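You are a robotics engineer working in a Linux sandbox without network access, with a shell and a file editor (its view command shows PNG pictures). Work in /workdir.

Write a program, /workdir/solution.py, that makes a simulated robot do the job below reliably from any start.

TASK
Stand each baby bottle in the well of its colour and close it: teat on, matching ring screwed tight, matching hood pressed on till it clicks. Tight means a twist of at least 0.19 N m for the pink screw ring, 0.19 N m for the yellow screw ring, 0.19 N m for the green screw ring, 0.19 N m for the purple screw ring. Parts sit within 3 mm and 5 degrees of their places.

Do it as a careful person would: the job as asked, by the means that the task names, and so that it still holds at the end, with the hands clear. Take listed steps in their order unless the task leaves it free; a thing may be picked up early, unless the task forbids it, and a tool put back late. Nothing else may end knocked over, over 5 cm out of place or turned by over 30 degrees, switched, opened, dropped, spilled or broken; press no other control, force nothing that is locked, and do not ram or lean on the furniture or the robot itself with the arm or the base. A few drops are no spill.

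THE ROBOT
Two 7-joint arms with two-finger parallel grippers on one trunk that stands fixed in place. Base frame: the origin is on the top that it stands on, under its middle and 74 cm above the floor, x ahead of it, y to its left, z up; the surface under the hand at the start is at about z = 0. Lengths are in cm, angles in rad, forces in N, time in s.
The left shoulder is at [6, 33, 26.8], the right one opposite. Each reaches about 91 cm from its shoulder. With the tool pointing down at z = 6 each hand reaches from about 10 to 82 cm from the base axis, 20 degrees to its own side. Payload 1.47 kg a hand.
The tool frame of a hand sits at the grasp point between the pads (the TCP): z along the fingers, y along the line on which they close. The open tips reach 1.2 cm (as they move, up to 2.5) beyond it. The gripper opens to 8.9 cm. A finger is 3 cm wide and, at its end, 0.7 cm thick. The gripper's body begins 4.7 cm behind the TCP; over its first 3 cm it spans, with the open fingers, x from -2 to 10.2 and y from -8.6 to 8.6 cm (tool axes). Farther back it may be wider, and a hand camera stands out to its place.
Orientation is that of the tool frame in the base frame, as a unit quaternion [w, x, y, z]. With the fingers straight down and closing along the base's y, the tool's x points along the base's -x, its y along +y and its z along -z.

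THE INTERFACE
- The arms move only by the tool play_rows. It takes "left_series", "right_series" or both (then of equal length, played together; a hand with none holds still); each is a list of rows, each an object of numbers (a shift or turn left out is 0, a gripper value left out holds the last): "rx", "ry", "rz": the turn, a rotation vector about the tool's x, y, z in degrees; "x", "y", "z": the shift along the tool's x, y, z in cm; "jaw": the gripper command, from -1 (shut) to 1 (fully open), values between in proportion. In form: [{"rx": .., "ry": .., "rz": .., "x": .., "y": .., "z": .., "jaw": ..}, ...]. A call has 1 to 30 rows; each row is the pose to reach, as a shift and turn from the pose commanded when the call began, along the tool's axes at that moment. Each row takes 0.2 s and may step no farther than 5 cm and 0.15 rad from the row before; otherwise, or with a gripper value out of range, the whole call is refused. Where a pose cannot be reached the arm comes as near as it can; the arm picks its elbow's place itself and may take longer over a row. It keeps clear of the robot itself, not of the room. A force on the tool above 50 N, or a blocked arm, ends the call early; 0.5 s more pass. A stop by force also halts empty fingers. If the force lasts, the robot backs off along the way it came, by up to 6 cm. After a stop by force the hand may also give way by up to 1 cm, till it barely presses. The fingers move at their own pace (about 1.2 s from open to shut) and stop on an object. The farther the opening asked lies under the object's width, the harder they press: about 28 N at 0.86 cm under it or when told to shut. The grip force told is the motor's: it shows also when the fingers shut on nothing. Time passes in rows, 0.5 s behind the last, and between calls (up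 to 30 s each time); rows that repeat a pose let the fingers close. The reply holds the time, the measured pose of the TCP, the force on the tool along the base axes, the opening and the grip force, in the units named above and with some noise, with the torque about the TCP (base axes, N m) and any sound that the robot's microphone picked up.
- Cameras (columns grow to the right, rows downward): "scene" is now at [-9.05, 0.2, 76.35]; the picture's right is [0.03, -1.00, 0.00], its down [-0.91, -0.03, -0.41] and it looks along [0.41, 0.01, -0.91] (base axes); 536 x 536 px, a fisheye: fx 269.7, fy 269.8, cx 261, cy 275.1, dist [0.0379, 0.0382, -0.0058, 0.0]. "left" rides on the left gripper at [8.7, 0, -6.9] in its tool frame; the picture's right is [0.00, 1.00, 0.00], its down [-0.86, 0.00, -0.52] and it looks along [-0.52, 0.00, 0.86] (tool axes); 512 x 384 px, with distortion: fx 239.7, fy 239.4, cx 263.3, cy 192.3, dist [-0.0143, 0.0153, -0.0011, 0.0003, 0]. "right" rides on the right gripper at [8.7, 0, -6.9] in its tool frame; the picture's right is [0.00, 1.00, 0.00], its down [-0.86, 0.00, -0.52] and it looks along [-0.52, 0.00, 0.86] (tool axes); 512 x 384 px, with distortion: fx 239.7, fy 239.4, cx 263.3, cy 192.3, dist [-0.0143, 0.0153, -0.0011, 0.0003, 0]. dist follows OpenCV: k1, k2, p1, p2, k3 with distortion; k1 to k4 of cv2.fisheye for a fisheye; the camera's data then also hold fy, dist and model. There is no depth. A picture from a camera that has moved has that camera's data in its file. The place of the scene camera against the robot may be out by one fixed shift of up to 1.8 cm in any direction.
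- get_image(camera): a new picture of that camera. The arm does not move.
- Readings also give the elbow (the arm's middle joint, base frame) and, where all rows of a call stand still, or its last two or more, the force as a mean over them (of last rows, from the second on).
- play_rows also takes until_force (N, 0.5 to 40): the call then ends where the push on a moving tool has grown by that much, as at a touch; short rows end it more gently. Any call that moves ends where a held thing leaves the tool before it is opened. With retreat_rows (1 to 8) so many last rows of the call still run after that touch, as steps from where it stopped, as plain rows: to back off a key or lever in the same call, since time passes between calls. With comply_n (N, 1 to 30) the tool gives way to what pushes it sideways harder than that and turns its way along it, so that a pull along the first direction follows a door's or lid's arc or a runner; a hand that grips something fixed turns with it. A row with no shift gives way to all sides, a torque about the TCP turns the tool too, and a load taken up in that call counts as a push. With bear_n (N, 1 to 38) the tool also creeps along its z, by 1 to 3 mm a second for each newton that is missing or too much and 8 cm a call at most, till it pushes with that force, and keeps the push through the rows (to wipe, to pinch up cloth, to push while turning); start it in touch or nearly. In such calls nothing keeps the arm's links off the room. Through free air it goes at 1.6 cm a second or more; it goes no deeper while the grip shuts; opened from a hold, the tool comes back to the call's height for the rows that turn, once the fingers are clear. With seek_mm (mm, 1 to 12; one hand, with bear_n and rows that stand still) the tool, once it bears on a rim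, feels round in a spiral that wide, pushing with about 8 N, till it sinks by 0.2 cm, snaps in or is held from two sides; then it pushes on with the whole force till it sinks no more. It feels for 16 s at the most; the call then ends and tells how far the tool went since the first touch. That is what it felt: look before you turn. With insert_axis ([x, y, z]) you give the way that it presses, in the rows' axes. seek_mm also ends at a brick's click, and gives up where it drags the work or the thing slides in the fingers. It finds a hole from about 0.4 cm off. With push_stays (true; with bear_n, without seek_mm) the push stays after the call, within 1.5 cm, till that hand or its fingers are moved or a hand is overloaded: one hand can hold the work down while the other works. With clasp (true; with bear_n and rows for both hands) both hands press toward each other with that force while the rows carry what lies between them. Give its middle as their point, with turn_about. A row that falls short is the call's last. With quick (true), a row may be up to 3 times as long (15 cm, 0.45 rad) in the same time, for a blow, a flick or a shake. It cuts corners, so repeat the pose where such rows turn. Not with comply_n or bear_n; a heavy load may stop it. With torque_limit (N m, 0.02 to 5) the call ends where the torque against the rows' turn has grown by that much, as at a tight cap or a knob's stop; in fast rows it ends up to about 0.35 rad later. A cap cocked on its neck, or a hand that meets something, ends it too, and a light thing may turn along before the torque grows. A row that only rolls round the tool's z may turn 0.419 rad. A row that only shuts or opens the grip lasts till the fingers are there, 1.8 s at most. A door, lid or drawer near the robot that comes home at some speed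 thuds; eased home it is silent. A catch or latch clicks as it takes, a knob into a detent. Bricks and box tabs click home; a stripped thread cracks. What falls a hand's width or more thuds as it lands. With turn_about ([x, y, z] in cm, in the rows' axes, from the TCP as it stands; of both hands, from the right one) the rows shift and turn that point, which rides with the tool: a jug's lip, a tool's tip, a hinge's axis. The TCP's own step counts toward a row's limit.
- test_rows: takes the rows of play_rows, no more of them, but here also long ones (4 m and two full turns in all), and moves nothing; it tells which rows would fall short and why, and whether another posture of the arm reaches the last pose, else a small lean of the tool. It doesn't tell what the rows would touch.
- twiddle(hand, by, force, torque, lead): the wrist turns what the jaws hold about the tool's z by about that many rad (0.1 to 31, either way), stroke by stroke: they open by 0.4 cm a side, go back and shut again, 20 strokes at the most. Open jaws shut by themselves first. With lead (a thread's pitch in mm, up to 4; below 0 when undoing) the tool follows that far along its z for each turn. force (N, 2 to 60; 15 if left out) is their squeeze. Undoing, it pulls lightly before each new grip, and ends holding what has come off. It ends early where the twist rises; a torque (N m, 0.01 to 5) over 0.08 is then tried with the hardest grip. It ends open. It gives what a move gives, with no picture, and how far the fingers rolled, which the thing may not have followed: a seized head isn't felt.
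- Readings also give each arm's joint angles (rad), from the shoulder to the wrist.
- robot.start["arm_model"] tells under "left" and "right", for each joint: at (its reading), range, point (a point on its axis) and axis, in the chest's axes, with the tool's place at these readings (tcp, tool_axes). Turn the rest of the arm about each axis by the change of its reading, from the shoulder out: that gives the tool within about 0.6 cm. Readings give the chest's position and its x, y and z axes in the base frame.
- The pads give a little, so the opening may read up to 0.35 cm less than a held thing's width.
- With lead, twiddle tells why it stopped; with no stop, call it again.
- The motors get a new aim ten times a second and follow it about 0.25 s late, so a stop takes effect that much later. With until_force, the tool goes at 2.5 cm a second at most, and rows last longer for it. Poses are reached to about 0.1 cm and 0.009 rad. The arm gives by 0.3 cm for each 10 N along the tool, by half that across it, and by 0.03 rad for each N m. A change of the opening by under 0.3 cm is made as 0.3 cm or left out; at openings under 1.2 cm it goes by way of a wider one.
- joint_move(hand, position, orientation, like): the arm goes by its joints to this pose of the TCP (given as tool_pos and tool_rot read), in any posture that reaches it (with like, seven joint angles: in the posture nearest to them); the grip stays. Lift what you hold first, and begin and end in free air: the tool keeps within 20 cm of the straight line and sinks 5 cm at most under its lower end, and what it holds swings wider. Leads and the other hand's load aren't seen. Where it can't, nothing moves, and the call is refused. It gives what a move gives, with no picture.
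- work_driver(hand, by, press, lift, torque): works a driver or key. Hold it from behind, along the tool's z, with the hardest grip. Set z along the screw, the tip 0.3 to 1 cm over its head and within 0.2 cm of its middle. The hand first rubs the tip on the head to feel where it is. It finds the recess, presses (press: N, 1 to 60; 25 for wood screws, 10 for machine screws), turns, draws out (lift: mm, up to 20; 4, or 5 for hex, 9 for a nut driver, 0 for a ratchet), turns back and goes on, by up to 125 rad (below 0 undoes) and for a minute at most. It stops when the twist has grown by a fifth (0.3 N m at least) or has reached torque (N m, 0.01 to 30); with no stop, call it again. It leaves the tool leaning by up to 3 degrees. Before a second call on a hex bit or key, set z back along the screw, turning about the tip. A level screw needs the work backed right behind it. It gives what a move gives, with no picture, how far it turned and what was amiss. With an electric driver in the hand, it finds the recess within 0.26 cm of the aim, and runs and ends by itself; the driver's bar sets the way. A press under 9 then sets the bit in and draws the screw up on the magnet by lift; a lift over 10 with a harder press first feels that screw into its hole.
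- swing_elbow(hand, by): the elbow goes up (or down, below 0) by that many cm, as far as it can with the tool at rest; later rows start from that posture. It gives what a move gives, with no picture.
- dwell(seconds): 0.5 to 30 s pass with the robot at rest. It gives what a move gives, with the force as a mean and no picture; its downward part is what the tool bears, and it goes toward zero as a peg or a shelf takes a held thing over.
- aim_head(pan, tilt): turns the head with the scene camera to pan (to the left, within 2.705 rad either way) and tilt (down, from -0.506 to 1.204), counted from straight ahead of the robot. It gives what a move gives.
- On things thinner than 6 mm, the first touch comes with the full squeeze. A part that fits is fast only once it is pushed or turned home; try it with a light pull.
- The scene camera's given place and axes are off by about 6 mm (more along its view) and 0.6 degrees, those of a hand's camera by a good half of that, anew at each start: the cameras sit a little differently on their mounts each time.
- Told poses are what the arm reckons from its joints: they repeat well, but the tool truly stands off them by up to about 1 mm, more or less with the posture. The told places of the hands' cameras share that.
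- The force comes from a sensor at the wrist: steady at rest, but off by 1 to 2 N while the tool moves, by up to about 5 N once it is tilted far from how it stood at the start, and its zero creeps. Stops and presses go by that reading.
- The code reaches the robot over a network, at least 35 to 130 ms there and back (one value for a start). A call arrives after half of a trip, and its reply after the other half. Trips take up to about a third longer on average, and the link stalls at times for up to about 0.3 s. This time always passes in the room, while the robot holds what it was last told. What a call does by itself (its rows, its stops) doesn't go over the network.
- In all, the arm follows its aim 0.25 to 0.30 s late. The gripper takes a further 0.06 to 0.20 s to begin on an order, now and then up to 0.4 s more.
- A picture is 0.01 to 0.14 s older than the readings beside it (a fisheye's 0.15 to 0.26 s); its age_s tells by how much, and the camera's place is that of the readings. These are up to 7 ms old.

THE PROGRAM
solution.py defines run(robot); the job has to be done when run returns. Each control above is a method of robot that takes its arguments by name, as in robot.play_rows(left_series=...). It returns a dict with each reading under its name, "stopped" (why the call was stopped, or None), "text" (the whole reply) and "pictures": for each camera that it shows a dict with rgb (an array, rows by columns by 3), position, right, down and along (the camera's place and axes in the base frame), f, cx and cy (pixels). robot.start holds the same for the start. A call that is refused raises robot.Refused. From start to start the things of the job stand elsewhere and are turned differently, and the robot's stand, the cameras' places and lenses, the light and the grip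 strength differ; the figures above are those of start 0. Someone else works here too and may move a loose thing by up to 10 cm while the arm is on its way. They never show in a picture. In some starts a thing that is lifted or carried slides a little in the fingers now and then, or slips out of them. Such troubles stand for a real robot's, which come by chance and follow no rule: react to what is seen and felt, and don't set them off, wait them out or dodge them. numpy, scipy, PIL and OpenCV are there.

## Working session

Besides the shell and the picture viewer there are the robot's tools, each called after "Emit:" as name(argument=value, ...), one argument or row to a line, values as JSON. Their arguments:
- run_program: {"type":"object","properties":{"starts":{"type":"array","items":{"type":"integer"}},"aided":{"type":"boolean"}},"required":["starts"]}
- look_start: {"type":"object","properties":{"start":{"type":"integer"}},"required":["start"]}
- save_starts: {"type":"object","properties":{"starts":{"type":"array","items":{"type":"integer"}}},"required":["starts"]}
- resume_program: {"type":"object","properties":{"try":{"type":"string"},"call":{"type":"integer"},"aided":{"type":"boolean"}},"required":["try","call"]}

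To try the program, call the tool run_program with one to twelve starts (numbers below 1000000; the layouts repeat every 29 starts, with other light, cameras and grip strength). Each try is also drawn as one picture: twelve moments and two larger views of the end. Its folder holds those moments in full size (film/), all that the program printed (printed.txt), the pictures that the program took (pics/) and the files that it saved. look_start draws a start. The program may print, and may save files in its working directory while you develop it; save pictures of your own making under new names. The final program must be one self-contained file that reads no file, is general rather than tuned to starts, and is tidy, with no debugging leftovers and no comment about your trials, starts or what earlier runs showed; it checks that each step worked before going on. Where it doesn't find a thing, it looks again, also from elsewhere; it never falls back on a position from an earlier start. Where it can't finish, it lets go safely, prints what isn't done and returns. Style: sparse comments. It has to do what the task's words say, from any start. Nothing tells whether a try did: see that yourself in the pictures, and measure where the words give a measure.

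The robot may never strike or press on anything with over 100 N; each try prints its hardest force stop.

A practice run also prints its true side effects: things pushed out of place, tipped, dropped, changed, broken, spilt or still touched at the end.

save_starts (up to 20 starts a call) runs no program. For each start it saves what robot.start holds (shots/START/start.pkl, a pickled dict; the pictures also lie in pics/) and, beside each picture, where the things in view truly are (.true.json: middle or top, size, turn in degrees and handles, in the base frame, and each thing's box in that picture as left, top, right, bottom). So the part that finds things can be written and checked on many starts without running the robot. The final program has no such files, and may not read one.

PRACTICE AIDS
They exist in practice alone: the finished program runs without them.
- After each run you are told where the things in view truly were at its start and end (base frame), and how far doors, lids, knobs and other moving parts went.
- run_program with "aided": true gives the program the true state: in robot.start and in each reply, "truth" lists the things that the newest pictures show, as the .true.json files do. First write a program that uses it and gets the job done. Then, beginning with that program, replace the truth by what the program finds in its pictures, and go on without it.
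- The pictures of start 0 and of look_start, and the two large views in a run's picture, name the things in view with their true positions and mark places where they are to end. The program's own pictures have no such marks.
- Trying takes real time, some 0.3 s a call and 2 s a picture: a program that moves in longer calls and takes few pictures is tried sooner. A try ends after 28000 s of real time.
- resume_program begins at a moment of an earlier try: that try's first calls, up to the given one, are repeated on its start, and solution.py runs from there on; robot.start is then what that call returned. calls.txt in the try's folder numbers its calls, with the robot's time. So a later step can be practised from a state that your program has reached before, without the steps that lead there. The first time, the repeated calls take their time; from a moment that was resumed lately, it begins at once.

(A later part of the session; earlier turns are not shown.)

```bash
cd /workdir; cat src/5_plan.py src/6_job.py
```

```text
# ---------------------------------------------------------------- choosing how to hold the hand

@dataclass(frozen=True)
class Grip:
    tips: float       # height of the fingertips above the foot
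    opening: float
    closing: float
    held: tuple       # the opening read while the part is held
    passes_at: float  # height that the foot keeps on the way to its place
    aims_at: float    # its height for the last look
    rests_at: float   # its height when it has been set down there
    leeway: float     # how much higher it may come to rest
    slides: float     # how far it may slide in the fingers before it needs a new grip
    push: float
    leans: tuple


LEANS = (0, 8, -8, 16, -16, 22, -24, 27, -32, -40)
GRIPS = {
    "bottle": Grip(7.0, 7.2, 0.0, (4.7, 5.7), 6.0, 4.4, WELL_FLOOR, 0.8, 2.0, 9.0, (0, 8, -8, 16, -16, 22, 28, 35)),
    "teat": Grip(0.9, 5.8, 2.4, (2.45, 4.4), 14.0, 13.1, 11.9, 0.13, 0.2, 2.5, LEANS),
    "ring": Grip(0.3, 7.0, 0.0, (5.1, 5.9), 17.5, 17.0, 11.85, 0.3, 0.2, 4.0, LEANS),
    "hood": Grip(1.9, 7.0, 0.0, (4.4, 5.9), 17.5, 17.0, 13.0, 0.3, 0.3, 4.0, LEANS),
}
LAID = ("bottle", "teat")  # these only have to be set in place
HOVER = 21.0


def hold_point(kind, lean):
    """Where an upright part's foot lies in the tool frame, so that the pads' low corner keeps its height."""
    grip = GRIPS[kind]
    crossing = np.array([1.3 * lean, 0, reach(np.mean(grip.held))])
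    height = grip.tips + (1.5 - abs(crossing[0])) * abs(np.sin(lean))
    return crossing - height * UP @ pointing_down(0, lean)


@dataclass
class Stance:
    arm: Arm
    place: np.ndarray
    frame: np.ndarray
    lean: float
    fold: int
    cost: float
    above: np.ndarray
    joints: np.ndarray

    @property
    def roll(self):
        """The last joint's angle, counted about the tool's z."""
        return self.joints[6] * np.sign(self.arm.chain.axes[6] @ self.arm.chain.tool[:, 2])


@dataclass
class Grasp:
    """A part in a hand, with its foot and axis in the tool frame."""
    arm: Arm
    part: Part
    foot: np.ndarray
    axis: np.ndarray

    @property
    def lean(self):
        """The hand's lean at which the part is upright."""
        return np.arctan2(-self.axis[0], -self.axis[2])

    @property
    def holds(self):
        narrow, wide = GRIPS[self.part.kind].held
        return narrow < self.arm.width < wide

    @property
    def pose(self):
        return Part(self.part.kind, self.part.colour, self.arm.place + self.arm.frame @ self.foot, self.arm.frame @ self.axis)

    def upright_at(self, foot, spin=0.0):
        """The hand's pose that stands the part there."""
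        across = self.arm.frame[:, 1]
        frame = pointing_down(np.arctan2(across[0], -across[1]) + spin, self.lean)
        return foot - frame @ self.foot, frame


def robot_distance(points, arms):
    """Distance to the robot's fixed parts: the arms' bases and the camera's pole."""
    gaps = [post_distance(points, np.zeros(2), 5.5, 7.0), post_distance(points, np.zeros(2), 4.0, 80.0)]
    gaps += [post_distance(points, arm.chain.base, 6.4, 33.0) for arm in arms]
    return reduce(np.minimum, gaps)


def nearness(gap, tight, roomy):
    """A cost that is nothing at a roomy gap, 6 at a tight one and barred below it."""
    return np.where(gap < tight, np.inf, 6 * ramp(gap, roomy, tight) ** 2)


def stances(arm, arms, room, places, frames, leans, width, hover, between=()):
    """Which poses the arm can come down to from the hover height, cheapest first.

    The parts `between` the fingers only have to keep clear of the rest of the hand.
    """
    shape = hand_shape(width)
    hands = places[:, None] + shape @ frames.swapaxes(1, 2)
    cost = nearness(room.distance(hands, between).min(1), 0.2, 2.0) + nearness(hands[..., 2].min(1), 0.1, 0.2)
    cost += nearness(robot_distance(hands, arms).min(1), -0.3, 2.0) + np.abs(leans) / 0.2
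    other = next(other for other in arms if other is not arm)
    cost += 4 * ramp(post_distance(hands, other.chain.base, 6.4, 45).min(1), 11, 4)
    for part in between:
        cost += nearness(part.distance(hands[:, shape[:, 2] < -4]).min(1), 0.2, 0.8)
    index = np.argsort(cost)[:min(np.isfinite(cost).sum(), 150)]
    if not len(index):
        return []
    index, folds = (a.ravel() for a in np.meshgrid(index, range(len(Chain.FOLDS))))
    places, frames = places[index], frames[index]
    above = np.c_[places[:, :2], np.maximum(places[:, 2] + 3, hover)]
    joints, reached = arm.chain.solve(places, frames, folds)
    joints_above, reached_above = arm.chain.solve(above, frames, folds, joints)
    cost = cost[index] + 4.0 * (folds > 0) + ramp(np.abs(joints[:, 6]), 1.8, 3.0) + ramp(joints[:, 3], 2.9, 3.1)
    cost += ((np.linalg.norm(places - arm.chain.base, axis=1) - 40) / 30) ** 2 + 0.3 * (arm.parked is not None)
    cost[~(reached & reached_above) | (np.abs(joints_above - joints).max(1) > 2)] = np.inf
    for place, frame in arm.dead_ends:
        cost += 6 * (np.linalg.norm((places - place)[:, :2], axis=1) < 8) * (np.linalg.norm(frames - frame, axis=(1, 2)) < 1.2)
    for posture, tcp in ((joints, places), (joints_above, above)):
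        upper, fore, wrist = arm.chain.links(posture)
        limbs = np.concatenate([upper[:, 3:], fore, wrist], 1)
        cost += nearness(np.minimum(robot_distance(limbs, arms), room.distance(limbs)).min(1) - 4.5, -1.0, 2.0) / 2
        cost += ramp(post_distance(limbs, other.chain.base, 0, 45).min(1), 24, 12) / 2
        gap = np.linalg.norm(((upper - tcp[:, None]) @ frames)[:, :, None] - shape[::7], axis=-1).min((1, 2))
        cost += nearness(gap - 6.0, -0.5, 2.0) / 2
    return [Stance(arm, places[i], frames[i], leans[index[i]], folds[i], cost[i], above[i], joints_above[i])
            for i in np.argsort(cost) if np.isfinite(cost[i])]


def stances_round(arm, arms, room, foot, holds, width, hover, between=()):
    """Stances at any yaw round a foot; holds maps each lean to where the foot lies in the tool frame."""
    yaws, leans = (a.ravel() for a in np.meshgrid(np.radians(np.arange(0, 360, 10)), list(holds)))
    frames = np.array([pointing_down(yaw, lean) for yaw, lean in zip(yaws, leans)])
    places = foot - np.array([frame @ holds[lean] for frame, lean in zip(frames, leans)])
    return stances(arm, arms, room, places, frames, leans, width, hover, between)


def set_downs(kind, foot, axis, headlong):
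    """The best ways to put down a fallen part that lies so in the tool frame.

    Each is (cost, lean, the point on the table under the part, in the tool frame). A part that is left a little
    askew comes upright by itself, also from a short way above the table. A hood on its head is first laid on its side.
    """
    part, hand, ways = Part(kind, None, foot, axis), hand_shape(GRIPS[kind].opening), []
    shell, aim = part.shell(), np.radians(85) * (headlong and kind == "hood")
    for lean in np.radians(range(-84, 61, 2)):
        up = UP @ pointing_down(0, lean)
        floor = min((shell @ up).min(), (hand @ up).min() - 0.6)
        gap, askew = (shell @ up).min() - floor, abs(np.arccos(np.clip(axis @ up, -1, 1)) - aim)
        if gap < (0.1 if kind == "bottle" else 3.2):
            cost = 20 * max(askew - (0.04 if kind == "bottle" or aim else 0.2), 0) + 0.5 * gap + 3 * ramp(-lean, 1.0, 1.5)
            ways.append((cost, lean, part.waist + up * (floor - part.waist @ up)))
    return sorted(ways, key=lambda way: way[0] + abs(way[1]) / 0.2)[:6]


def righting_stances(arm, arms, room, part):
    """(cost, stance) to take a fallen part so that a turn about the line of the fingers stands it up."""
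    grip, rated = GRIPS[part.kind], []
    for lean in np.radians(range(-61, 40, 7)):
        ahead = np.clip(lean, -1, 1)
        depth = (part.waist[2] - 0.3 - (1.5 - abs(ahead)) * abs(np.sin(lean))) / np.cos(lean)
        pinch = np.array([ahead, 0, reach(grip.opening - 1.8) - min(depth, 1.4)])
        for yaws in [np.radians(range(0, 360, 15))] if part.headlong else bearing(part.axis) + np.array([[0], [np.pi]]):
            frames = np.array([pointing_down(yaw, lean) for yaw in yaws])
            places = part.waist - frames @ pinch
            ways = set_downs(part.kind, (part.foot - places[0]) @ frames[0], part.axis @ frames[0], part.headlong)
            for cost, put_lean, _ in ways[:1]:
                picks = stances(arm, arms, room, places, frames, 0 * yaws + lean, grip.opening, HOVER, [part])
                rated += [(pick.cost + cost + abs(put_lean) / 0.2, pick) for pick in picks]
    return rated


def varied(choices, count):
    """The first few stances that differ clearly from each other."""
    kept = []
    for stance in choices:
        if all(stance.arm is not k.arm or stance.fold != k.fold or np.linalg.norm(stance.frame - k.frame) > 0.13 * len(kept) ** 0.5
               for k in kept):
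            kept.append(stance)
            if len(kept) == count:
                break
    return kept


def descent(stance):
    return [(place, stance.frame) for place in np.linspace(stance.above, stance.place, 6)[1:]]


def dense(poses, step):
    """The way through the poses in rows of at most this step."""
    places, frames = np.array([p for p, _ in poses]), Rotation.from_matrix([f for _, f in poses])
    lengths = np.maximum(np.linalg.norm(np.diff(places, axis=0), axis=1) / step, (frames[:-1].inv() * frames[1:]).magnitude() / 0.12)
    marks = np.r_[0, np.cumsum(lengths + 1e-6)]
    at = np.linspace(0, marks[-1], int(marks[-1]) + 2)[1:]
    return list(zip(np.array([np.interp(at, marks, c) for c in places.T]).T, Slerp(marks, frames)(at).as_matrix()))


# ---------------------------------------------------------------- the job

SWING_HEIGHT = 34.0
OUTLOOKS = [((-65, -5, 55), 36), ((-35, 25, 85), 28), ((-50, -10, 30, 70), 52)]
TABLE = (np.array([31.0, 0.0, 0.0]), (37, 88))


class Job:
    def __init__(self, robot):
        self.robot, self.room = robot, Room()
        self.arms = [Arm(robot, side) for side in ("left", "right")]
        self.play = {colour: np.zeros(3) for colour in COLOURS}
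        self.grasp, self.surveys = None, 0
        self.troubles = (Setback, robot.Refused, ValueError)

    # ------------------------------------------------------------ getting about

    def other(self, arm):
        return self.arms[arm is self.arms[0]]

    def swing(self, arm, place, frame, fold=0, joints=None, busy_at=()):
        """Takes the hand, high above everything, to a pose at least as high."""
        self.withdraw(arm)
        self.park(self.other(arm), place, *busy_at)
        arm.parked = None
        arm.sweep(place, frame, fold, joints)

    def gate(self, arm, place):
        """The high place from which the hand comes down to another."""
        spots = grid(np.r_[place[:2], SWING_HEIGHT], 30, 1.0)
        own, other = (np.linalg.norm((spots - a.chain.base)[:, :2], axis=1) for a in (arm, self.other(arm)))
        fitting = (own > 26) & (own < 60) & (other > 26) & (np.hypot(spots[:, 0], spots[:, 1]) > 20) & (spots[:, 0] > 6)
        return spots[np.argmin(np.linalg.norm(spots - place, axis=1) + 100 * ~fitting)]

    def withdraw(self, arm):
        if arm.place[2] < SWING_HEIGHT - 2:
            with suppress(Short):
                arm.rise(HOVER)
                arm.move(self.gate(arm, arm.place), step=4.5)
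            with suppress(Short):
                arm.rise(SWING_HEIGHT - 2)

    def park(self, arm, *places):
        """Turns the arm away from where the other hand is to work."""
        busy_at = min(places, key=lambda place: np.linalg.norm((place - arm.chain.base)[:2]))
        near = np.linalg.norm((busy_at - arm.chain.base)[:2]) < 34
        away = (arm.outward * arm.chain.heading(2 * arm.chain.base - busy_at)) % (2 * np.pi)
        heading = arm.outward * (np.clip(away, 1.3, 2.85) if near else 1.5)
        if arm.parked is None or near and abs(arm.parked - heading) > 0.2:
            self.withdraw(arm)
            arm.sweep(*arm.aloft(heading))
            arm.parked = heading

    def enter(self, stance, width, onward=(), bound_for=()):
        """Brings the empty hand to the stance's hover height; False if the arm cannot go down and onward from there."""
        arm = stance.arm
        try:
            self.swing(arm, self.gate(arm, stance.place), stance.frame, stance.fold, stance.joints[None],
                       (stance.place, *bound_for))
        except self.robot.Refused as refusal:
            debug("refused", refusal)
            return False
        if not arm.can_follow(arm.line(stance.above, stance.frame, 4.0) + descent(stance) + list(onward)):
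            return False
        arm.move(stance.above, stance.frame, width, step=4.0)
        return True

    def enter_any(self, choices, width, bound_for=()):
        return next((stance for stance in varied(choices, 12) if self.enter(stance, width, (), bound_for)), None)

    # ------------------------------------------------------------ looking round

    def overview(self, arm, headings, radius=36.0):
        views = []
        for heading in np.radians(headings) * arm.outward:
            frame = pointing_down(heading, np.radians(-31))
            self.swing(arm, arm.chain.base + (radius - 3.9) * level(heading) + UP * 37.6, frame)
            views.append(arm.look())
        return views

    def find_wells(self, views):
        feet = grid(TABLE[0] + UP * RACK_TOP, TABLE[1], 0.5)
        found = {colour: search(views, "well", colour, feet) for colour in COLOURS}
        if not all(found.values()):
            return {}
        wells = {colour: hits[0][1] for colour, hits in found.items()}
        gaps = sorted(np.linalg.norm(a - b) for a in wells.values() for b in wells.values())[4::2]
        return wells if np.abs(np.array(gaps) - np.array([1, 1, 1, 2, 2, 3]) * WELL_PITCH).max() < 2.5 else {}

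    def calibrate(self, arm):
        wells = np.array(list(self.room.wells.values()))
        out = (wells.mean(0) - arm.chain.base) * [1, 1, 0]
        spot = arm.chain.base + unit(out) * np.clip(np.linalg.norm(out), 26, 48)
        self.swing(arm, spot + UP * SWING_HEIGHT, pointing_down(arm.chain.heading(spot) - 2.3))
        views = []
        for degrees, height in ((-135, 20), (-45, 29), (45, 20), (135, 29), (90, 24), (0, 20), (-90, 24)):
            frame = pointing_down(arm.chain.heading(spot) + np.radians(degrees))
            if not arm.can_follow(arm.line(spot + UP * height, frame, 3.0)):
                continue
            arm.move(spot + UP * height, frame)
            views.append(arm.look())
            result = calibrate(views, self.room.wells) if len(views) >= 4 else None
            if result:
                arm.mount, arm.wells = result
                return views
        raise Setback(f"the {arm.side} camera does not show the rack clearly")

    def missing(self):
        wanted = [(kind, None if kind == "teat" else colour) for kind in GRIPS for colour in COLOURS]
        for part in self.room.parts:
            wanted.remove((part.kind, part.colour))
        return wanted

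    def find_parts(self, views, upset, least):
        spots, hits, wanted = grid(*TABLE, 0.5), [], self.missing()
        spots = spots[(self.room.rack_distance(spots) > 1.5) & (robot_distance(spots, self.arms) > 1.0)]
        if self.room.card:
            spots = spots[Room(card=self.room.card).distance(spots) > 0]
        views = [view.without(*(part.shell() for part in self.room.parts)) for view in views]
        for kind, colour in dict.fromkeys(wanted):
            count = 2 + wanted.count((kind, colour))
            poses = search(views, kind, colour, spots, count=count)
            poses += search_fallen(views, kind, colour, spots, count) if upset else []
            hits += [(score, Part(kind, colour, foot, axis)) for score, foot, axis in poses if score > least]
        for score, part in sorted(hits, key=lambda hit: -hit[0]):
            apart = all(np.linalg.norm(part.spot - other.spot) > 3.8 for other in self.room.parts)
            if apart and (part.kind, part.colour) in self.missing():
                if upset:
                    part.foot, part.axis = how_it_lies(views, part.kind, part.colour, part.foot, part.axis)
                    part.views = tuple(views)
                self.room.parts.append(part)
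                debug("found", part, part.foot, part.axis, score)
            else:
                debug("  rejected", part, part.foot, part.axis, score)
        debug("missing", self.missing())

    def survey(self, views=()):
        """Finds out where the loose parts are, looking from more places as long as one is missing."""
        views, earlier, upset = list(views), self.room.parts, self.surveys > 0
        for rest in (2, 1, 0):
            if upset or rest < 2:
                for arm in sorted(self.arms, key=lambda arm: arm.parked is not None):
                    views += self.overview(arm, *OUTLOOKS[(self.surveys // 2 + 2 - rest) % 3])
            self.room.parts = [part for part in earlier if part.home or not part.views and
                               evidence(views, part.kind, part.colour, grid(part.foot, 0.5, 0.25)).max() > 0.05]
            self.find_parts(views, upset, 0.15 * rest)
            if not self.missing():
                break
        self.surveys += 1

    def prepare(self):
        for arm in self.arms:
            arm.move(np.r_[arm.place[:2], SWING_HEIGHT + 2], width=FULL_OPEN)
        views = {arm: [] for arm in self.arms}
        for headings, radius in OUTLOOKS:
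            for arm, order in zip(self.arms, (1, -1)):
                views[arm] += self.overview(arm, headings[::order], radius)
            self.room.wells = self.find_wells(sum(views.values(), []))
            if self.room.wells:
                break
        else:
            raise Setback("the rack was not found")
        for arm in self.arms[::-1]:
            views[arm] += self.calibrate(arm)
            for view in views[arm]:
                view.set_mount(arm.mount)
                view.mask_hand()
        self.room.wells = {colour: np.mean([arm.wells[colour] for arm in self.arms], 0) for colour in COLOURS}
        views = sum(views.values(), [])
        self.room.card = find_card(views)
        self.survey(views)
```

```bash
cd /workdir; sed -n 1,300p src/7_work.py
```

```text
    # ------------------------------------------------------------ keeping track of the parts

    def locate(self, view, part, half=1.5):
        """Where the part stands, if the view shows it within `half` of where it was."""
        feet = grid(part.foot, half, 0.25 if half < 2 else 0.5)
        for other in self.room.parts:
            if other is not part and not other.home and tone(other.colour) == tone(part.colour):
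                feet = feet[np.linalg.norm(feet - other.spot, axis=1) > 3.5]
        for score, start, _ in search([view], part.kind, part.colour, feet[self.room.rack_distance(feet) > 1.5]):
            foot, _, quality = refit([view], part.kind, part.colour, start, UP)
            debug("locate", part, half, "score", score, "quality", quality, foot)
            if quality > 0.5 and score > (0.05 if half < 2 else 0.25):
                return foot, UP
        return None

    def reconsider(self, view, part):
        """How a part that may have fallen lies, with one more view of it; None if it has gone."""
        score, share = match(view, part.kind, part.colour, grid(part.foot, 0.75, 0.25), part.axis)
        debug("reconsider", part, score.max(), share.min())
        if share.min() < 0.7:
            return part.foot, part.axis
        if score.max() < 0.4:
            return None
        part.views += (view,)
        pose = how_it_lies(part.views, part.kind, part.colour, part.foot, part.axis)
        foot, axis, quality = refit([view], part.kind, part.colour, *pose)
        debug("  now", pose, foot, axis, quality)
        return (foot, axis) if quality > 0.6 and axis @ pose[1] > 0.97 else pose

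    def look_from_aside(self, arm):
        """A more slanted view, from higher up and farther towards the camera's side."""
        back, shape = arm.aim, hand_shape(arm.width) @ arm.frame.T
        for shift in (10, 6, 0):
            place = np.r_[back[:2], HOVER + 2] + shift * np.cross(UP, arm.frame[:, 1])
            poses = dense([(spot, arm.frame) for spot in (back, np.r_[back[:2], place[2]], place)], 3.0)
            if min(self.room.distance(place + shape).min(), robot_distance(place + shape, self.arms).min()) > 2:
                if arm.can_follow(poses) and arm.follow(poses):
                    break
        view = arm.look()
        arm.move(np.r_[back[:2], arm.aim[2]])
        return view

    def follow_part(self, arm, part):
        """Looks at the part and its neighbours; True if they are all still about as they were."""
        view, still = arm.look(), True
        for other in self.room.parts:
            if other is not part and not other.home and not other.views and np.linalg.norm(other.spot - part.spot) < 24:
                score, _ = match(view, other.kind, other.colour, grid(other.foot, 0.6, 0.3))
                pose = self.locate(view, other, 12.0) if score.max() < 0.4 else None
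                if pose and np.linalg.norm(pose[0] - other.foot) > 1.5:
                    debug("NEIGHBOUR MOVED", other, other.foot, pose)
                    (other.foot, other.axis), still = pose, False
        pose = self.reconsider(view, part) if part.views else self.locate(view, part) or self.locate(view, part, 13.0)
        if not pose and not part.views:
            debug("ASIDE")
            view = self.look_from_aside(arm)
            pose = self.locate(view, part) or self.locate(view, part, 13.0)
        if not pose:
            self.room.parts.remove(part)
            raise Setback(f"the {part} is not where it was")
        spot, axis = part.spot, part.axis
        part.foot, part.axis = pose
        return still and np.linalg.norm(part.spot - spot) < 1.0 and part.axis @ axis > 0.97

    def inspect(self, view, resting=False):
        """Finds how the part lies in the hand, also where it has slid."""
        grasp = self.grasp
        arm, pose = grasp.arm, grasp.pose
        across, pinch = arm.frame[:, 1], arm.place + arm.frame[:, 2] * 1.5
        ahead = np.cross(UP, across)
        squash = np.eye(3) - np.outer(across, across) * max(1 - arm.width / SOFT.get(pose.kind, 1.0), 0)
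        if pose.kind != "bottle":
            alike = [part for part in self.room.parts if part is not grasp.part and tone(part.colour) == tone(pose.colour)]
            view = view.without(*(part.shell() for part in alike))
            view = view.without(self.room.rack_shell()) if tone(pose.colour) == "amber" else view
        if resting:
            shifts, pivots = [0.3 * ahead, 0.05 * across], ()
        elif pose.kind == "bottle":
            shifts, pivots = [0.2 * ahead, 0.05 * across, 0.4 * UP], 0.06 * across
        else:
            shifts, pivots = [0.1 * ahead, 0.05 * across, 0.2 * UP], 0.03 * across

        def fitted(down=0.0, forward=0.0, angle=0.0):
            spin, slide = turn(across * angle), ahead * forward - UP * down
            return fit([view], pose.kind, pose.colour, pinch + spin @ (pose.foot - pinch) + slide, spin @ pose.axis,
                       shifts, pivots, pinch + slide, squash, clear_foot=True)

        foot, axis, quality = fitted()
        if quality < 0.6 and not resting:
            slid = [fitted(down, forward, angle) for down in (0, 0.7, 1.4)
                    for forward, angle in ((0, 0), (0.7, 0), (-0.7, 0), (0, 0.15), (0, -0.15))]
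            best = max(slid, key=lambda result: result[2])
            debug("slid?", quality, best)
            foot, axis, quality = best if best[2] > max(quality + 0.15, 0.65) else (foot, axis, quality)
        debug("in hand", pose, "quality", quality, "shift", (foot - pose.foot) @ arm.frame, "pivot",
              np.degrees(np.cross(pose.axis, axis) @ across), "foot", foot)
        if quality > 0.35:
            grasp.foot, grasp.axis = (foot - arm.place) @ arm.frame, axis @ arm.frame

    def sight_seat(self, arm, view, colour):
        """Corrects the place of the well, or of the bottle or teat that stands there."""
        count = len(self.stack(colour))
        for kind in ("well",) if count == 0 else ("bottle", "teat") if count == 2 else ("bottle",):
            start = self.seat(arm, kind, colour) if count else arm.wells[colour]
            foot, _, quality = fit([view], kind, None if kind == "teat" else colour, start, UP, 0.1 * LEVEL)
            debug("seat", kind, colour, "quality", quality, "shift", foot - start, foot)
            if quality > (0.55 if kind == "teat" else 0.35) and np.linalg.norm((foot - arm.wells[colour])[:2]) < 0.6:
                self.play[colour] = (foot - arm.wells[colour]) * [1, 1, 0]

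    def confirm(self, arm, part):
        """Makes sure that the part, now let go, stands in its place."""
        for look in (arm.look, lambda: self.look_from_aside(arm)):
            view = look()
            self.sight_seat(arm, view, part.home)
            part.foot = np.r_[self.seat(arm, part.kind, part.home)[:2], part.foot[2]]
            foot, axis, quality = fit([view], part.kind, part.colour, part.foot, UP, 0.2 * LEVEL, 0.1 * LEVEL)
            debug("check", (foot, axis, quality))
            if quality > 0.3 and axis[2] > 0.95:
                return
        self.room.parts.remove(part)
        raise Setback(f"the {part} is not in its place")

    # ------------------------------------------------------------ picking up and setting down

    def stack(self, colour):
        return [part for part in self.room.parts if part.home == colour]

    def seat(self, arm, kind, colour):
        return np.r_[(arm.wells[colour] + self.play[colour])[:2], GRIPS[kind].rests_at]

    def choices(self, part, colour=None, room=None):
        """(cost, stance) to pick the part up with, counting how well it suits setting it on that bottle, if any."""
        grip, rated, room = GRIPS[part.kind], [], room or self.room
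        holds = {lean: hold_point(part.kind, lean) for lean in np.radians(grip.leans)}
        for arm in self.arms:
            if not part.upright:
                rated += righting_stances(arm, self.arms, room, part)
                continue
            picks = stances_round(arm, self.arms, room, part.foot, holds, grip.opening, HOVER, [part])
            picks = [pick for pick in picks if not (colour and pick.fold)]
            best = {pick.lean: 0.0 for pick in picks}
            if colour and picks:
                puts = stances_round(arm, self.arms, room, self.seat(arm, part.kind, colour),
                                     {lean: holds[lean] for lean in best}, grip.opening, HOVER + 3, self.stack(colour))
                best = {put.lean: put.cost for put in puts[::-1]}
            rated += [(pick.cost + best[pick.lean], pick) for pick in picks if pick.lean in best]
        return sorted(rated, key=lambda entry: entry[0])

    def pick(self, part, colour=None):
        """Takes the part; False if no stance will do."""
        grip, bound_for = GRIPS[part.kind], [self.room.wells[colour]] if colour else []
        for _ in range(4):
            stance = self.enter_any([stance for _, stance in self.choices(part, colour)], grip.opening, bound_for)
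            if stance is None:
                return False
            arm, offset, axis = stance.arm, stance.place - part.waist, part.axis
            debug("pick", part, part.axis, arm.side, "lean", np.degrees(stance.lean), "fold", stance.fold, "cost", stance.cost)
            for height in (part.shell()[:, 2].max() - stance.place[2] + 4.0, 0.0):
                if not self.follow_part(arm, part):
                    debug("MOVED", part)
                    break
                spin = turn(UP * np.cross(axis, part.axis)[2])
                place = part.waist + spin @ offset
                arm.settle(np.r_[place[:2], arm.aim[2]], spin @ stance.frame)
                if arm.lower(place + UP * height, 6):
                    debug("TOUCHED", part)
                    break
            else:
                arm.set_jaws(grip.closing)
                self.grasp = Grasp(arm, part, (part.foot - arm.place) @ arm.frame * [1, 0, 1],
                                   unit(part.axis @ arm.frame * [1, 0, 1]))
                if self.grasp.holds:
                    self.inspect(arm.look(), resting=True)
                    self.room.parts.remove(part)
                    return True
                debug("MISSED", part, arm.width)
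                self.grasp = None
                arm.set_jaws(grip.opening)
            arm.rise(HOVER)
        raise Setback(f"the {part} could not be picked up")

    def carry_path(self, arm, goal, load):
        """The clear ways to the stance's hover pose, lowest first."""
        shares = np.linspace(0, 1, 21)[:, None]
        curve, frames, _, _ = arm.chain.forward(arm.joints + shares * (goal.joints - arm.joints))
        yaws = np.unwrap(bearing(frames[..., 1]))
        spin = wrap(bearing(goal.frame[:, 1]) - bearing(arm.frame[:, 1]))
        spin += 2 * np.pi * np.round((yaws[-1] - yaws[0] - spin) / (2 * np.pi))
        frames = turn(shares * spin * UP) @ arm.frame
        straight = arm.place + shares * (goal.above - arm.place)
        shape = np.r_[hand_shape(arm.width), load]
        for height in goal.above[2] + np.array([0, 3, 6, 9, 14, 22]):
            for blend in (0, 0.5, 1):
                path = np.c_[(straight + blend * (curve - straight))[:, :2], np.full(len(shares), height)]
                radius = np.linalg.norm((path - arm.chain.base)[:, :2], axis=1)
                points = path[:, None] + shape @ frames.swapaxes(1, 2)
                fixed = robot_distance(points, self.arms).min(1)
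                if (radius.min() > min(24, radius[0] - 1, radius[-1] - 1) and self.room.distance(points).min() > 0.9
                        and fixed.min() > min(2, fixed[0] - 0.3, fixed[-1] - 0.3)):
                    yield path, frames

    def carry(self, seat, height, between=()):
        """Takes the held part to this height over the seat; False if there is no way."""
        grasp = self.grasp
        arm, load = grasp.arm, Part(grasp.part.kind, None, grasp.foot, grasp.axis).shell()
        goals = stances_round(arm, self.arms, self.room, seat, {grasp.lean: grasp.foot}, GRIPS[grasp.part.kind].opening,
                              height - (arm.frame @ grasp.foot)[2], between)
        goals.sort(key=lambda goal: goal.cost + 0.4 * np.abs(goal.joints - arm.joints)[[2, 4, 6]].sum())
        for goal in varied(goals, 8):
            for path, frames in islice(self.carry_path(arm, goal, load), 2):
                poses = dense([(arm.place, arm.frame)] + list(zip(path, frames)) + [(goal.above, goal.frame)], 3.0)
                if arm.can_follow(poses + descent(goal) + [(np.r_[goal.place[:2], HOVER + 2], goal.frame)]):
                    debug("carry at", path[0, 2], "goal cost", goal.cost)
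                    if not arm.follow(poses) or not grasp.holds:
                        raise Setback(f"the {grasp.part} did not get there: {arm.stopped}")
                    return True
        return False

    def release(self, foot=None, home=None):
        """Lets go; without a foot the part has to be looked for again."""
        arm, part = self.grasp.arm, self.grasp.part
        if foot is not None:
            part.foot, part.axis, part.home, part.views = foot, UP, home, ()
            self.room.parts.append(part)
        self.grasp = None
        arm.set_jaws(GRIPS[part.kind].opening)
        arm.rise(HOVER + 2)

    def free_spots(self, near):
        """Places on the table that are clear and easy for both arms, nearest first."""
        spots = grid(np.array([34.0, 0, 0]), (24, 50), 2.0)
        gaps = self.room.distance(spots + UP * 2)
        cost = np.linalg.norm(spots - near, axis=1) / 25 + 8 * ramp(gaps, 13, 5) ** 2 + 100 * (gaps < 5)
        cost += 6 * ramp(robot_distance(spots, self.arms), 20, 8)
        cost += 3 * ramp(np.max([np.linalg.norm(spots - arm.chain.base, axis=1) for arm in self.arms], 0), 58, 75)
        for _ in range(6):
            spot = spots[cost.argmin()]
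            cost[np.linalg.norm(spots - spot, axis=1) < 10] = np.inf
            yield spot

    def set_aside(self):
        """Stands the held part on a free place on the table."""
        grasp = self.grasp
        spot = next((spot for spot in self.free_spots(grasp.pose.spot) if grasp.part.upright and self.carry(spot, 4.0)), None)
        if spot is None:
            return self.stand_up()
        self.inspect(grasp.arm.look())
        grasp.arm.settle(*grasp.upright_at(spot + UP * 1.5))
        grasp.arm.lower(grasp.upright_at(spot - UP * 0.4)[0], 4, 0.25)
        debug("aside", grasp.part, grasp.pose.foot)
        self.release(spot)

    def stand_up(self):
        """Turns the held part as far upright as the hand can and puts it down on a free place."""
        grasp = self.grasp
        arm, kind = grasp.arm, grasp.part.kind
        ways = set_downs(kind, grasp.foot, grasp.axis, grasp.part.headlong)
        costs, holds = {lean: cost for cost, lean, _ in ways}, {lean: point for _, lean, point in ways}
        puts = [put for spot in islice(self.free_spots(grasp.pose.spot), 4)
                for put in stances_round(arm, self.arms, self.room, spot, holds, GRIPS[kind].opening, HOVER)]
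        put = self.enter_any(sorted(puts, key=lambda put: put.cost + costs[put.lean]), None)
        if put is None or not grasp.holds:
            raise Setback(f"the {grasp.part} could not be stood up")
        debug("stand up", grasp.part, "lean", np.degrees(put.lean), "of", np.degrees(grasp.lean), "cost", put.cost, costs[put.lean], put.place)
        arm.move(put.place + UP * 4)
        arm.lower(put.place - UP * 0.3, 4, 0.25)
        self.release()
        self.survey()

    def insert(self, colour):
        """Lowers the part into its place and lets go once it is all the way down; False if it needs a new grip."""
        grasp, taken = self.grasp, copy(self.grasp)
        arm, part, grip = grasp.arm, grasp.part, GRIPS[grasp.part.kind]
        for attempt in range(4):
            view = arm.look()
            self.inspect(view)
            if abs(grasp.lean - taken.lean) > 0.25 or np.linalg.norm(grasp.foot - taken.foot) > grip.slides:
                debug("SLID", part, grasp.foot - taken.foot, np.degrees(grasp.lean - taken.lean))
                return False
            self.sight_seat(arm, view.without(grasp.pose.shell()), colour)
            seat = self.seat(arm, part.kind, colour) + level(2.4 * attempt) * 0.06 * max(attempt - 1, 0)
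            arm.settle(*grasp.upright_at(np.r_[seat[:2], grip.aims_at], 0.13 * (-1) ** attempt if attempt else 0.0))
            arm.clicked = False
            arm.lower(grasp.upright_at(seat - UP * 0.5)[0], grip.push, 0.25)
            debug("put", part, bool(arm.stopped), "high", grasp.pose.foot[2] - seat[2], "off", grasp.pose.foot - seat, arm.force)
            if part.kind == "ring" and grip.leeway < grasp.pose.foot[2] - seat[2] < 1.2:
                arm.bear(6, seek_mm=3, insert_axis=(-UP @ arm.frame).tolist())
                debug("sought", grasp.pose.foot - seat, arm.force, arm.stopped)
            if not grasp.holds:
                raise Setback(f"the {part} slipped out")
            if grasp.pose.foot[2] - seat[2] < grip.leeway:
                break
            arm.move(grasp.upright_at(np.r_[seat[:2], grip.aims_at])[0])
        else:
            debug("NOT IN", part)
            return False
        if part.kind == "hood" and not arm.clicked:
            arm.push(24)
            debug("hood", grasp.pose.foot, bool(arm.stopped), arm.clicked, arm.force)
```

```bash
cd /workdir; sed -n 300,540p src/7_work.py; cat src/dev.py x3.py x1.py
```

```text
            debug("hood", grasp.pose.foot, bool(arm.stopped), arm.clicked, arm.force)
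        part.fast, deep = part.kind in LAID, grasp.pose.foot[2] < 12.8
        self.release(seat, colour)
        part.fast |= part.kind == "hood" and deep and arm.clicked
        self.confirm(arm, part)
        return True

    def loose(self, colour, kind):
        parts = [part for part in self.room.parts if part.kind == kind and part.colour in (None, colour) and not part.home]
        if not parts:
            raise Setback(f"no {kind} was found")
        towards = self.room.wells[colour] - self.room.wells[COLOURS[-1]]
        return max(parts, key=lambda part: (part.upright, part.spot @ towards))

    def bring(self, colour, kind):
        """Takes a part to its place, by way of a free place on the table where one move will not do."""
        part = None
        for _ in range(5):
            part = part if part in self.room.parts else self.loose(colour, kind)
            if self.pick(part, colour):
                seat = self.seat(self.grasp.arm, kind, colour)
                if part.upright and self.carry(seat, GRIPS[kind].passes_at, self.stack(colour)) and self.insert(colour):
                    return
            elif not self.pick(part):
                raise Setback(f"the {part} is out of reach")
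            debug("RELAY", part)
            self.set_aside()
        raise Setback(f"there is no way to take the {part} to its place")

    def clear_corners(self):
        """Moves out the parts that would be hard to get at once the bottles stand in the rack."""
        for part in [part for part in self.room.parts if part.kind != "bottle"]:
            later = Room([other for other in self.room.parts if other.kind != "bottle"], self.room.wells, self.room.card)
            later.parts += [Part(kind, None, np.r_[well[:2], GRIPS[kind].rests_at], home=colour)
                            for kind in ("bottle", "hood") for colour, well in self.room.wells.items()]
            if part in self.room.parts and robot_distance(part.spot, self.arms) < 14:
                costs = [min([cost for cost, _ in self.choices(part, room=room)] + [99]) for room in (self.room, later)]
                debug("corner", part, part.foot, costs)
                if costs[1] > max(11, costs[0] + 3) and self.pick(part):
                    self.set_aside()

    # ------------------------------------------------------------ closing a bottle

    def over_bottle(self, colour, height, width):
        return [stance for arm in self.arms for stance in
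                stances_round(arm, self.arms, self.room, np.r_[self.seat(arm, "ring", colour)[:2], height],
                              {0.0: np.zeros(3)}, width, HOVER + 1, self.stack(colour))]

    def enter_over(self, colour, height, width, line):
        """Brings a hand over the bottle, closing along the line if it can; gives the arm and the middle of the seat."""
        choices = sorted(self.over_bottle(colour, height, width), key=lambda s: s.cost - 6 * abs(s.frame[:, 1] @ line))
        stance = self.enter_any(choices, width)
        if stance is None:
            raise Setback(f"no hand gets at the {colour} bottle")
        arm = stance.arm
        arm.set_jaws(width)
        self.sight_seat(arm, arm.look(), colour)
        spot = self.seat(arm, "hood", colour) * [1, 1, 0]
        arm.settle(spot + UP * arm.aim[2], stance.frame)
        return arm, spot

    def feel_for(self, colour, kind):
        """A missing part may have come down in its place, if askew; there the jaws find it and set it straight."""
        grip, felt = GRIPS[kind], False
        height = grip.rests_at + grip.tips + 2.6
        for line in (level(0), level(np.pi / 2)):
            arm, spot = self.enter_over(colour, height, grip.opening, line)
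            if not arm.lower(spot + UP * height, 4):
                arm.set_jaws(grip.held[0] - 0.1)
                felt |= grip.held[0] < arm.width < grip.held[1]
                debug("FELT", colour, kind, arm.width)
                arm.set_jaws(grip.opening)
            arm.rise(HOVER + 2)
        if felt:
            part = Part(kind, None if kind == "teat" else colour, spot + UP * grip.rests_at, home=colour, fast=kind in LAID)
            self.room.parts.append(part)
            self.confirm(arm, part)
        return felt

    def strokes(self, colour):
        """(stance, angle) for each unbroken range through which a wrist can roll over the bottle, best first."""
        runs = []
        for stance in sorted(self.over_bottle(colour, 14.0, 7.0), key=lambda s: (s.arm.side, s.fold, s.roll)):
            last = runs[-1][-1] if runs else None
            if last and last.arm is stance.arm and last.fold == stance.fold and stance.roll - last.roll < 0.25:
                runs[-1].append(stance)
            else:
                runs.append([stance])
        spans = [run[skip:skip + count] for run in runs for count in (31, 16, 8) for skip in range(0, len(run), count // 4 + 1)]
        spans = sorted((run for run in spans if len(run) > 6), key=lambda run: np.mean([s.cost for s in run]) + 90 / len(run))
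        return [(run[0], run[-1].roll - run[0].roll) for run in spans]

    def screw(self, colour):
        """Runs the ring down, then tightens it by its narrow top under a firm push that keeps the bottle from turning."""
        for stance, span in self.strokes(colour)[:12]:
            rolled = [(stance.place, stance.frame @ turn(UP * angle)) for angle in np.linspace(0, span, 6)[1:]]
            if self.enter(stance, 7.0, rolled):
                break
        else:
            raise Setback("no hand gets at the ring")
        arm, ring = stance.arm, self.stack(colour)[-1]
        debug("screw", arm.side, "fold", stance.fold, "span", span, "cost", stance.cost)
        self.sight_seat(arm, arm.look(), colour)
        spot = self.seat(arm, "ring", colour) * [1, 1, 0]

        def rolled_from(frame):
            return (turn_of(frame.T @ arm.frame)[2] + 0.3) % (2 * np.pi) - 0.3

        def take(height, closing):
            """Rolls back to the start of a stroke and grips the ring; gives the opening."""
            angle = rolled_from(stance.frame)
            arm.settle(spot + UP * height, stance.frame @ turn(UP * angle))
            arm.roll(-angle, 0.4, then=closing)
            return arm.width

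        def twist(angle, step, push, limit):
            """Turns the ring under a push and lets go; gives whether the torque stopped it and how far it went."""
            before = arm.frame
            arm.roll(angle, step, bear_n=push, torque_limit=float(np.clip(limit - arm.torque[2], 0.2, 0.6)))
            stopped, went = "torque" in (arm.stopped or ""), rolled_from(before)
            debug("  turned", went, stopped, arm.place - spot, arm.force, arm.torque, arm.width)
            if push > 20 and not arm.stopped:
                arm.bear(2.0)
            arm.set_jaws(7.0)
            return stopped, went

        turned, needed, stops = 0.0, 11.3, 0
        for _ in range(20):
            if turned < needed - 0.1:
                if not 5.1 < take(14.3 - min(0.05 * turned, 0.5), 4.0) < 5.9:
                    raise Setback("the ring is not on the bottle")
                stopped, went = twist((needed - turned) / np.ceil((needed - turned) / span), 0.3, 11, 0.3)
                turned = needed if stopped else turned + went
            elif take(15.0, 3.6) > 5.1:
                debug("WIDTH", arm.width)
                arm.set_jaws(7.0)
                needed += 3.5
            else:
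                arm.bear(37)
                debug("  pressed", arm.width, arm.place - spot, arm.force, arm.torque)
                stopped, went = twist(min(span, 1.6), 0.06, 37, 0.36)
                stops += stopped
                if stops >= 2 and stopped and went < 0.4:
                    break
        else:
            raise Setback("the ring does not get tight")
        ring.foot, ring.fast = spot + UP * 11.3, True
        arm.rise(HOVER + 2)
        self.confirm(arm, ring)

    def press(self, colour):
        """Presses the hood on with the shut fingertips; if it sits askew, the jaws set it straight, each way in turn."""
        hood = self.stack(colour)[-1]
        for height, width, line in ((19.0, 0.0, 0 * UP), (17.0, 7.0, level(0)), (17.0, 7.0, level(np.pi / 2))):
            arm, spot = self.enter_over(colour, height, width, line)
            arm.clicked = False
            arm.lower(spot + UP * height, 3, 0.25)
            debug("hood touch", arm.place, arm.force, arm.clicked)
            arm.set_jaws(0.0)
            arm.push(28)
            debug("hood press", arm.place, arm.force, arm.clicked, arm.width)
            arm.set_jaws(width)
            arm.rise(HOVER + 3)
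            if arm.clicked:
                hood.fast = True
                return self.confirm(arm, hood)
        raise Setback("the hood does not click")

    # ------------------------------------------------------------ the whole job

    def free_hands(self):
        """Puts down what is held, gently where it is if there is no better place, and lifts the hands clear."""
        if self.grasp and self.grasp.holds:
            with suppress(*self.troubles):
                self.set_aside()
        if self.grasp and self.grasp.holds:
            with suppress(*self.troubles):
                arm = self.grasp.arm
                arm.lower(arm.place - UP * self.grasp.pose.shell()[:, 2].min(), 4)
        self.grasp = None
        for arm in self.arms:
            if arm.parked is None:
                with suppress(*self.troubles):
                    arm.set_jaws(7.0)
                    self.withdraw(arm)

    def attempt(self, action, *args):
        """Does one step; if it goes wrong, frees the hands and finds out where everything is now."""
        try:
            action(*args)
            return True
        except self.troubles as trouble:
            print("Setback:", trouble)
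            debug("SETBACK", trouble, _tb.format_exc() if not isinstance(trouble, Setback) else "")
        self.free_hands()
        with suppress(*self.troubles):
            self.survey()
        return False

    def progress(self, colour):
        return sum(part.fast for part in self.stack(colour))

    def advance(self, colour):
        done = self.progress(colour)
        kind = list(GRIPS)[done]
        debug("=====", colour, kind)
        if len(self.stack(colour)) == done:
            if not ((kind, None if kind == "teat" else colour) in self.missing() and self.feel_for(colour, kind)):
                self.bring(colour, kind)
        elif kind == "ring":
            self.screw(colour)
        else:
            self.press(colour)

    def work(self):
        self.prepare()
        self.attempt(self.clear_corners) or self.attempt(self.clear_corners)
        setbacks = dict.fromkeys(COLOURS, 0)
        for patience in (3, 6):
            for goal in range(1, len(GRIPS) + 1):
                for colour in COLOURS:
                    while self.progress(colour) < goal and setbacks[colour] < patience:
                        setbacks[colour] += not self.attempt(self.advance, colour)


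def run(robot):
    job = Job(robot)
    try:
        job.work()
    except job.troubles as trouble:
        print("Giving up:", trouble)
    job.free_hands()
    for colour in COLOURS:
        left = ["bottle in its well", "teat on", "ring screwed tight", "hood clicked on"][job.progress(colour):]
        print(f"{colour}: " + ("not done: " + ", ".join(left) if left else "done"))


# ---- development harness
import pickle as _pickle, traceback as _tb, time as _time
_T=[_time.time(), _time.process_time()]
_LOG = []
_NOTES = []
np.set_printoptions(precision=2, suppress=True, linewidth=220)
def _fmt(x):
    if isinstance(x, (float, np.floating)): return f"{x:.2f}"
    if isinstance(x, (tuple, list)): return "(" + ", ".join(map(_fmt, x)) + ")"
    return str(x)
def debug(*a):
    _NOTES.append(f"[{len(_LOG)}] " + " ".join(map(_fmt, a)))
    open("live.txt", "a").write(_NOTES[-1] + "\n")
class _Spy:
    def __init__(s, robot):
        s._r = robot; s.Refused = robot.Refused; s.start = {k: v for k, v in robot.start.items() if k != "truth"}
        s._log("start", {}, robot.start); _LOG.clear(); s.first = {k: v for k, v in robot.start.items()}
    def _log(s, name, args, r):
        e = {k: v for k, v in r.items() if k not in ("pictures", "arm_model")}
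        e["pictures"] = {c: {k: v for k, v in p.items() if k != "rgb"} for c, p in (r.get("pictures") or {}).items()}
        e['wall'] = (_T[2] - _T[0], _time.time() - _T[2], _T[3] - _T[1]) if len(_T) > 2 else (0, 0, 0)
        _T[:] = [_time.time(), _time.process_time()]
        _LOG.append((name, args, e))
    def __getattr__(s, name):
        def f(**k):
            _T[2:] = [_time.time(), _time.process_time()]
            try: r = getattr(s._r, name)(**k)
            except s.Refused as e:
                _LOG.append((name, k, {"refused": str(e)})); raise
            s._log(name, k, r)
            return {a: b for a, b in r.items() if a != "truth"}
        return f
_run = run
def run(robot):
    spy = _Spy(robot)
    try: _run(spy)
    except Exception:
        _NOTES.append(_tb.format_exc()); print(_tb.format_exc()[-400:])
    finally:
        _pickle.dump((spy.first, _LOG), open("log.pkl", "wb")); open("notes.txt", "w").write("\n".join(_NOTES) + "\n")

# dev only: lets one part of each kind fall on its way, to practise the recovery
_carry, _init = Job.carry, Job.__init__
def _new(self, robot):
    _init(self, robot)
    self.rng = np.random.default_rng(int(abs(robot.start["left_tool_pos"][0]) * 1000) + 1)
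    self.drops = {kind: int(self.rng.integers(4)) for kind in GRIPS}
def _drop_carry(self, seat, height, between=()):
    kind, arm = self.grasp.part.kind, self.grasp.arm
    if seat[2] < 0.5: return _carry(self, seat, height, between)
    self.drops[kind] -= 1
    if self.drops[kind] != -1: return _carry(self, seat, height, between)
    at_seat, follow = self.rng.random() < 0.3, arm.follow
    def part_way(poses, *a, **k):
        del arm.follow
        if at_seat:
            follow(poses); arm.move(arm.aim + level(self.rng.uniform(0, 6.3)) * 0.35 + UP * (GRIPS[kind].aims_at - height))
        else: follow(poses[:max(int(len(poses) * self.rng.uniform(0.25, 0.9)), 2)])
        debug("DROP", self.grasp.part, "at seat" if at_seat else "", self.grasp.pose.foot)
        arm.set_jaws(7.0); arm.set_jaws(7.0)
        return False
    arm.follow = part_way
    try: return _carry(self, seat, height, between)
    finally: arm.__dict__.pop("follow", None)
Job.carry, Job.__init__ = _drop_carry, _new

# dev only: tip some parts over, then let the program right them
def _tumble(self, part, lean, height, rng):
    orig = self.choices
    want = 22 if lean < 0 else (-40 if part.kind != "bottle" else -16)
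    self.choices = lambda p, colour=None, room=None: sorted(orig(p), key=lambda e: e[0] + abs(np.degrees(e[1].lean) - want) / 2)
    ok = self.pick(part); del self.choices
    if not ok: return
    arm = self.grasp.arm
    spots = list(self.free_spots(part.spot))
    puts = [s for spot in spots[:3] for s in stances_round(arm, self.arms, self.room, spot + UP * height, {np.radians(lean): np.zeros(3)}, 7.0, HOVER)]
    put = self.enter_any(sorted(puts, key=lambda s: s.cost + 3 * rng.random()), None)
    if put is None:
        debug("NO TUMBLE"); return self.set_aside()
    arm.move(put.place); self.grasp = None; arm.set_jaws(8.5); arm.rise(HOVER); arm.look()
    self.room.parts.append(Part("hood", "pink", put.place * [1, 1, 0], home="x"))
    debug("TUMBLED", part, put.place)
def _work(self):
    self.prepare()
    rng = np.random.default_rng(int(self.robot.start["left_tool_pos"][0] * 1000))
    for kind, (lean, height) in (("ring", (-95, 9)), ("hood", [(-70, 6), (88, 13)][rng.integers(2)]), ("teat", (-85, 7.5)), ("bottle", (-62, 6.5))):
        parts = [p for p in self.room.parts if p.kind == kind and p.home != "x" and robot_distance(p.foot, self.arms) > 18]
        part = parts[rng.integers(len(parts))]
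        try: _tumble(self, part, lean, height, rng)
        except self.troubles as e: debug("TUMBLE FAILED", e); self.free_hands()
    self.room.parts = [p for p in self.room.parts if p.home != "x"]
    self.survey()
    debug("START RIGHTING")
    for _ in range(9):
        fallen = [p for p in self.room.parts if not p.upright]
        if not fallen: break
        def step(part=fallen[_ % len(fallen)]):
            if not self.pick(part): 
                raise Setback("out of reach")
            self.set_aside()
        self.attempt(step)
Job.work = _work
```

```bash
cd /workdir; ls runs | tail -12; cat nt.sh sn.sh lg.py; for r in runs/036*; do echo $r; done
```

```text
034_start9
035_start9
036_start0
036_start1
036_start12
036_start13
036_start14
036_start16
036_start17
036_start18
036_start19
036_start4
#!/bin/bash
grep -v "test every\|rejected\|\] found\|locate.*12.00" runs/$1/notes.txt | awk -v a="$2" -v b="$3" '{n=substr($1,2)+0} n>=a&&n<=b' | cut -c1-${4:-150}
#!/bin/bash
# summary notes: sn.sh RUN a b [pattern]
./nt.sh $1 $2 $3 ${5:-140} | grep -E "${4:-pick|stand up|MISSED|TOUCHED|MOVED|SETBACK|aside|ASIDE|RELAY|refused|TUMBLE|START}" | sed 's/  */ /g'
import pickle,sys,glob,numpy as np
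from scipy.spatial.transform import Rotation as Rot
np.set_printoptions(precision=2,suppress=True,linewidth=220)
def last(s=None):
    return sorted(glob.glob('runs/*' if s is None else f'runs/*_start{s}'))[-1]
def rd(d):
    d=d if '/' in d else (last(d) if d!='-' else last())
    return d,*pickle.load(open(d+'/log.pkl','rb'))
def Rq(q): return Rot.from_quat(np.roll(q,-1)).as_matrix()
def line(i,n,a,r,truth=None):
    if 'refused' in r: return f'{i} {n} REFUSED {r["refused"][:200]}'
    h=a.get('hand') or a.get('camera') or ('left' if 'left_series' in a else 'right')
    if n=='get_image': s=f'{i} img {h}'
    elif n=='test_rows': s=f'{i} test {r["text"][:200]}'
    else:
        R=Rq(r[h+'_tool_rot']); o={k:v for k,v in a.items() if not k.endswith('series') and k not in('hand','position','orientation','like')}
        ex=[x[:150] for x in r['text'].split('\n') if not x.startswith(('left','right','chest','head','time_s','taken'))]
        s=f'{i} {n[:4]} {h[0]} n{len(a.get(h+"_series",[]))} t{r["time_s"]:.0f} {np.array(r[h+"_tool_pos"])} yaw{np.degrees(np.arctan2(R[1,1],R[0,1]))+90:.0f} ln{np.degrees(np.arccos(min(1,-R[2,2]))):.0f} F{r[h+"_ft_force"]} Tz{r[h+"_torque"][2]} w{r[h+"_grip_width"]}/{r[h+"_grip_force"]}'+(f' J{np.round(r[h+"_joint angles"],1)}' if JJ else '')+f' {o or ""} {ex or ""}'
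    if truth: s+=' '+' '.join(f'{t["centre"]}/{t["tilt"]}/{t["yaw"]:.0f}' for t in r.get('truth',[]) if truth in t['name'] and (n=='get_image' or 'test' in n or np.hypot(*(np.array(t['centre'][:2])-r[h+'_tool_pos'][:2]))<25))
    return s
JJ=False
if __name__=='__main__':
    JJ='-j' in sys.argv; A=[x for x in sys.argv if x!='-j']
    d,first,L=rd(A[1]); a=int(A[2]) if len(A)>2 else 0; b=int(A[3]) if len(A)>3 else len(L)
    notes=open(d+'/notes.txt').read().split('\n')
    for i,(n,ar,r) in enumerate(L,1):
        if a<=i<=b:
            print(line(i,n,ar,r,A[4] if len(A)>4 else None))
            for x in notes:
                if x.startswith(f'[{i}] ') and ' test ' not in x[:12]: print('     ',x[:250])
runs/036_start0
runs/036_start1
runs/036_start12
runs/036_start13
runs/036_start14
runs/036_start16
runs/036_start17
runs/036_start18
runs/036_start19
runs/036_start4
```

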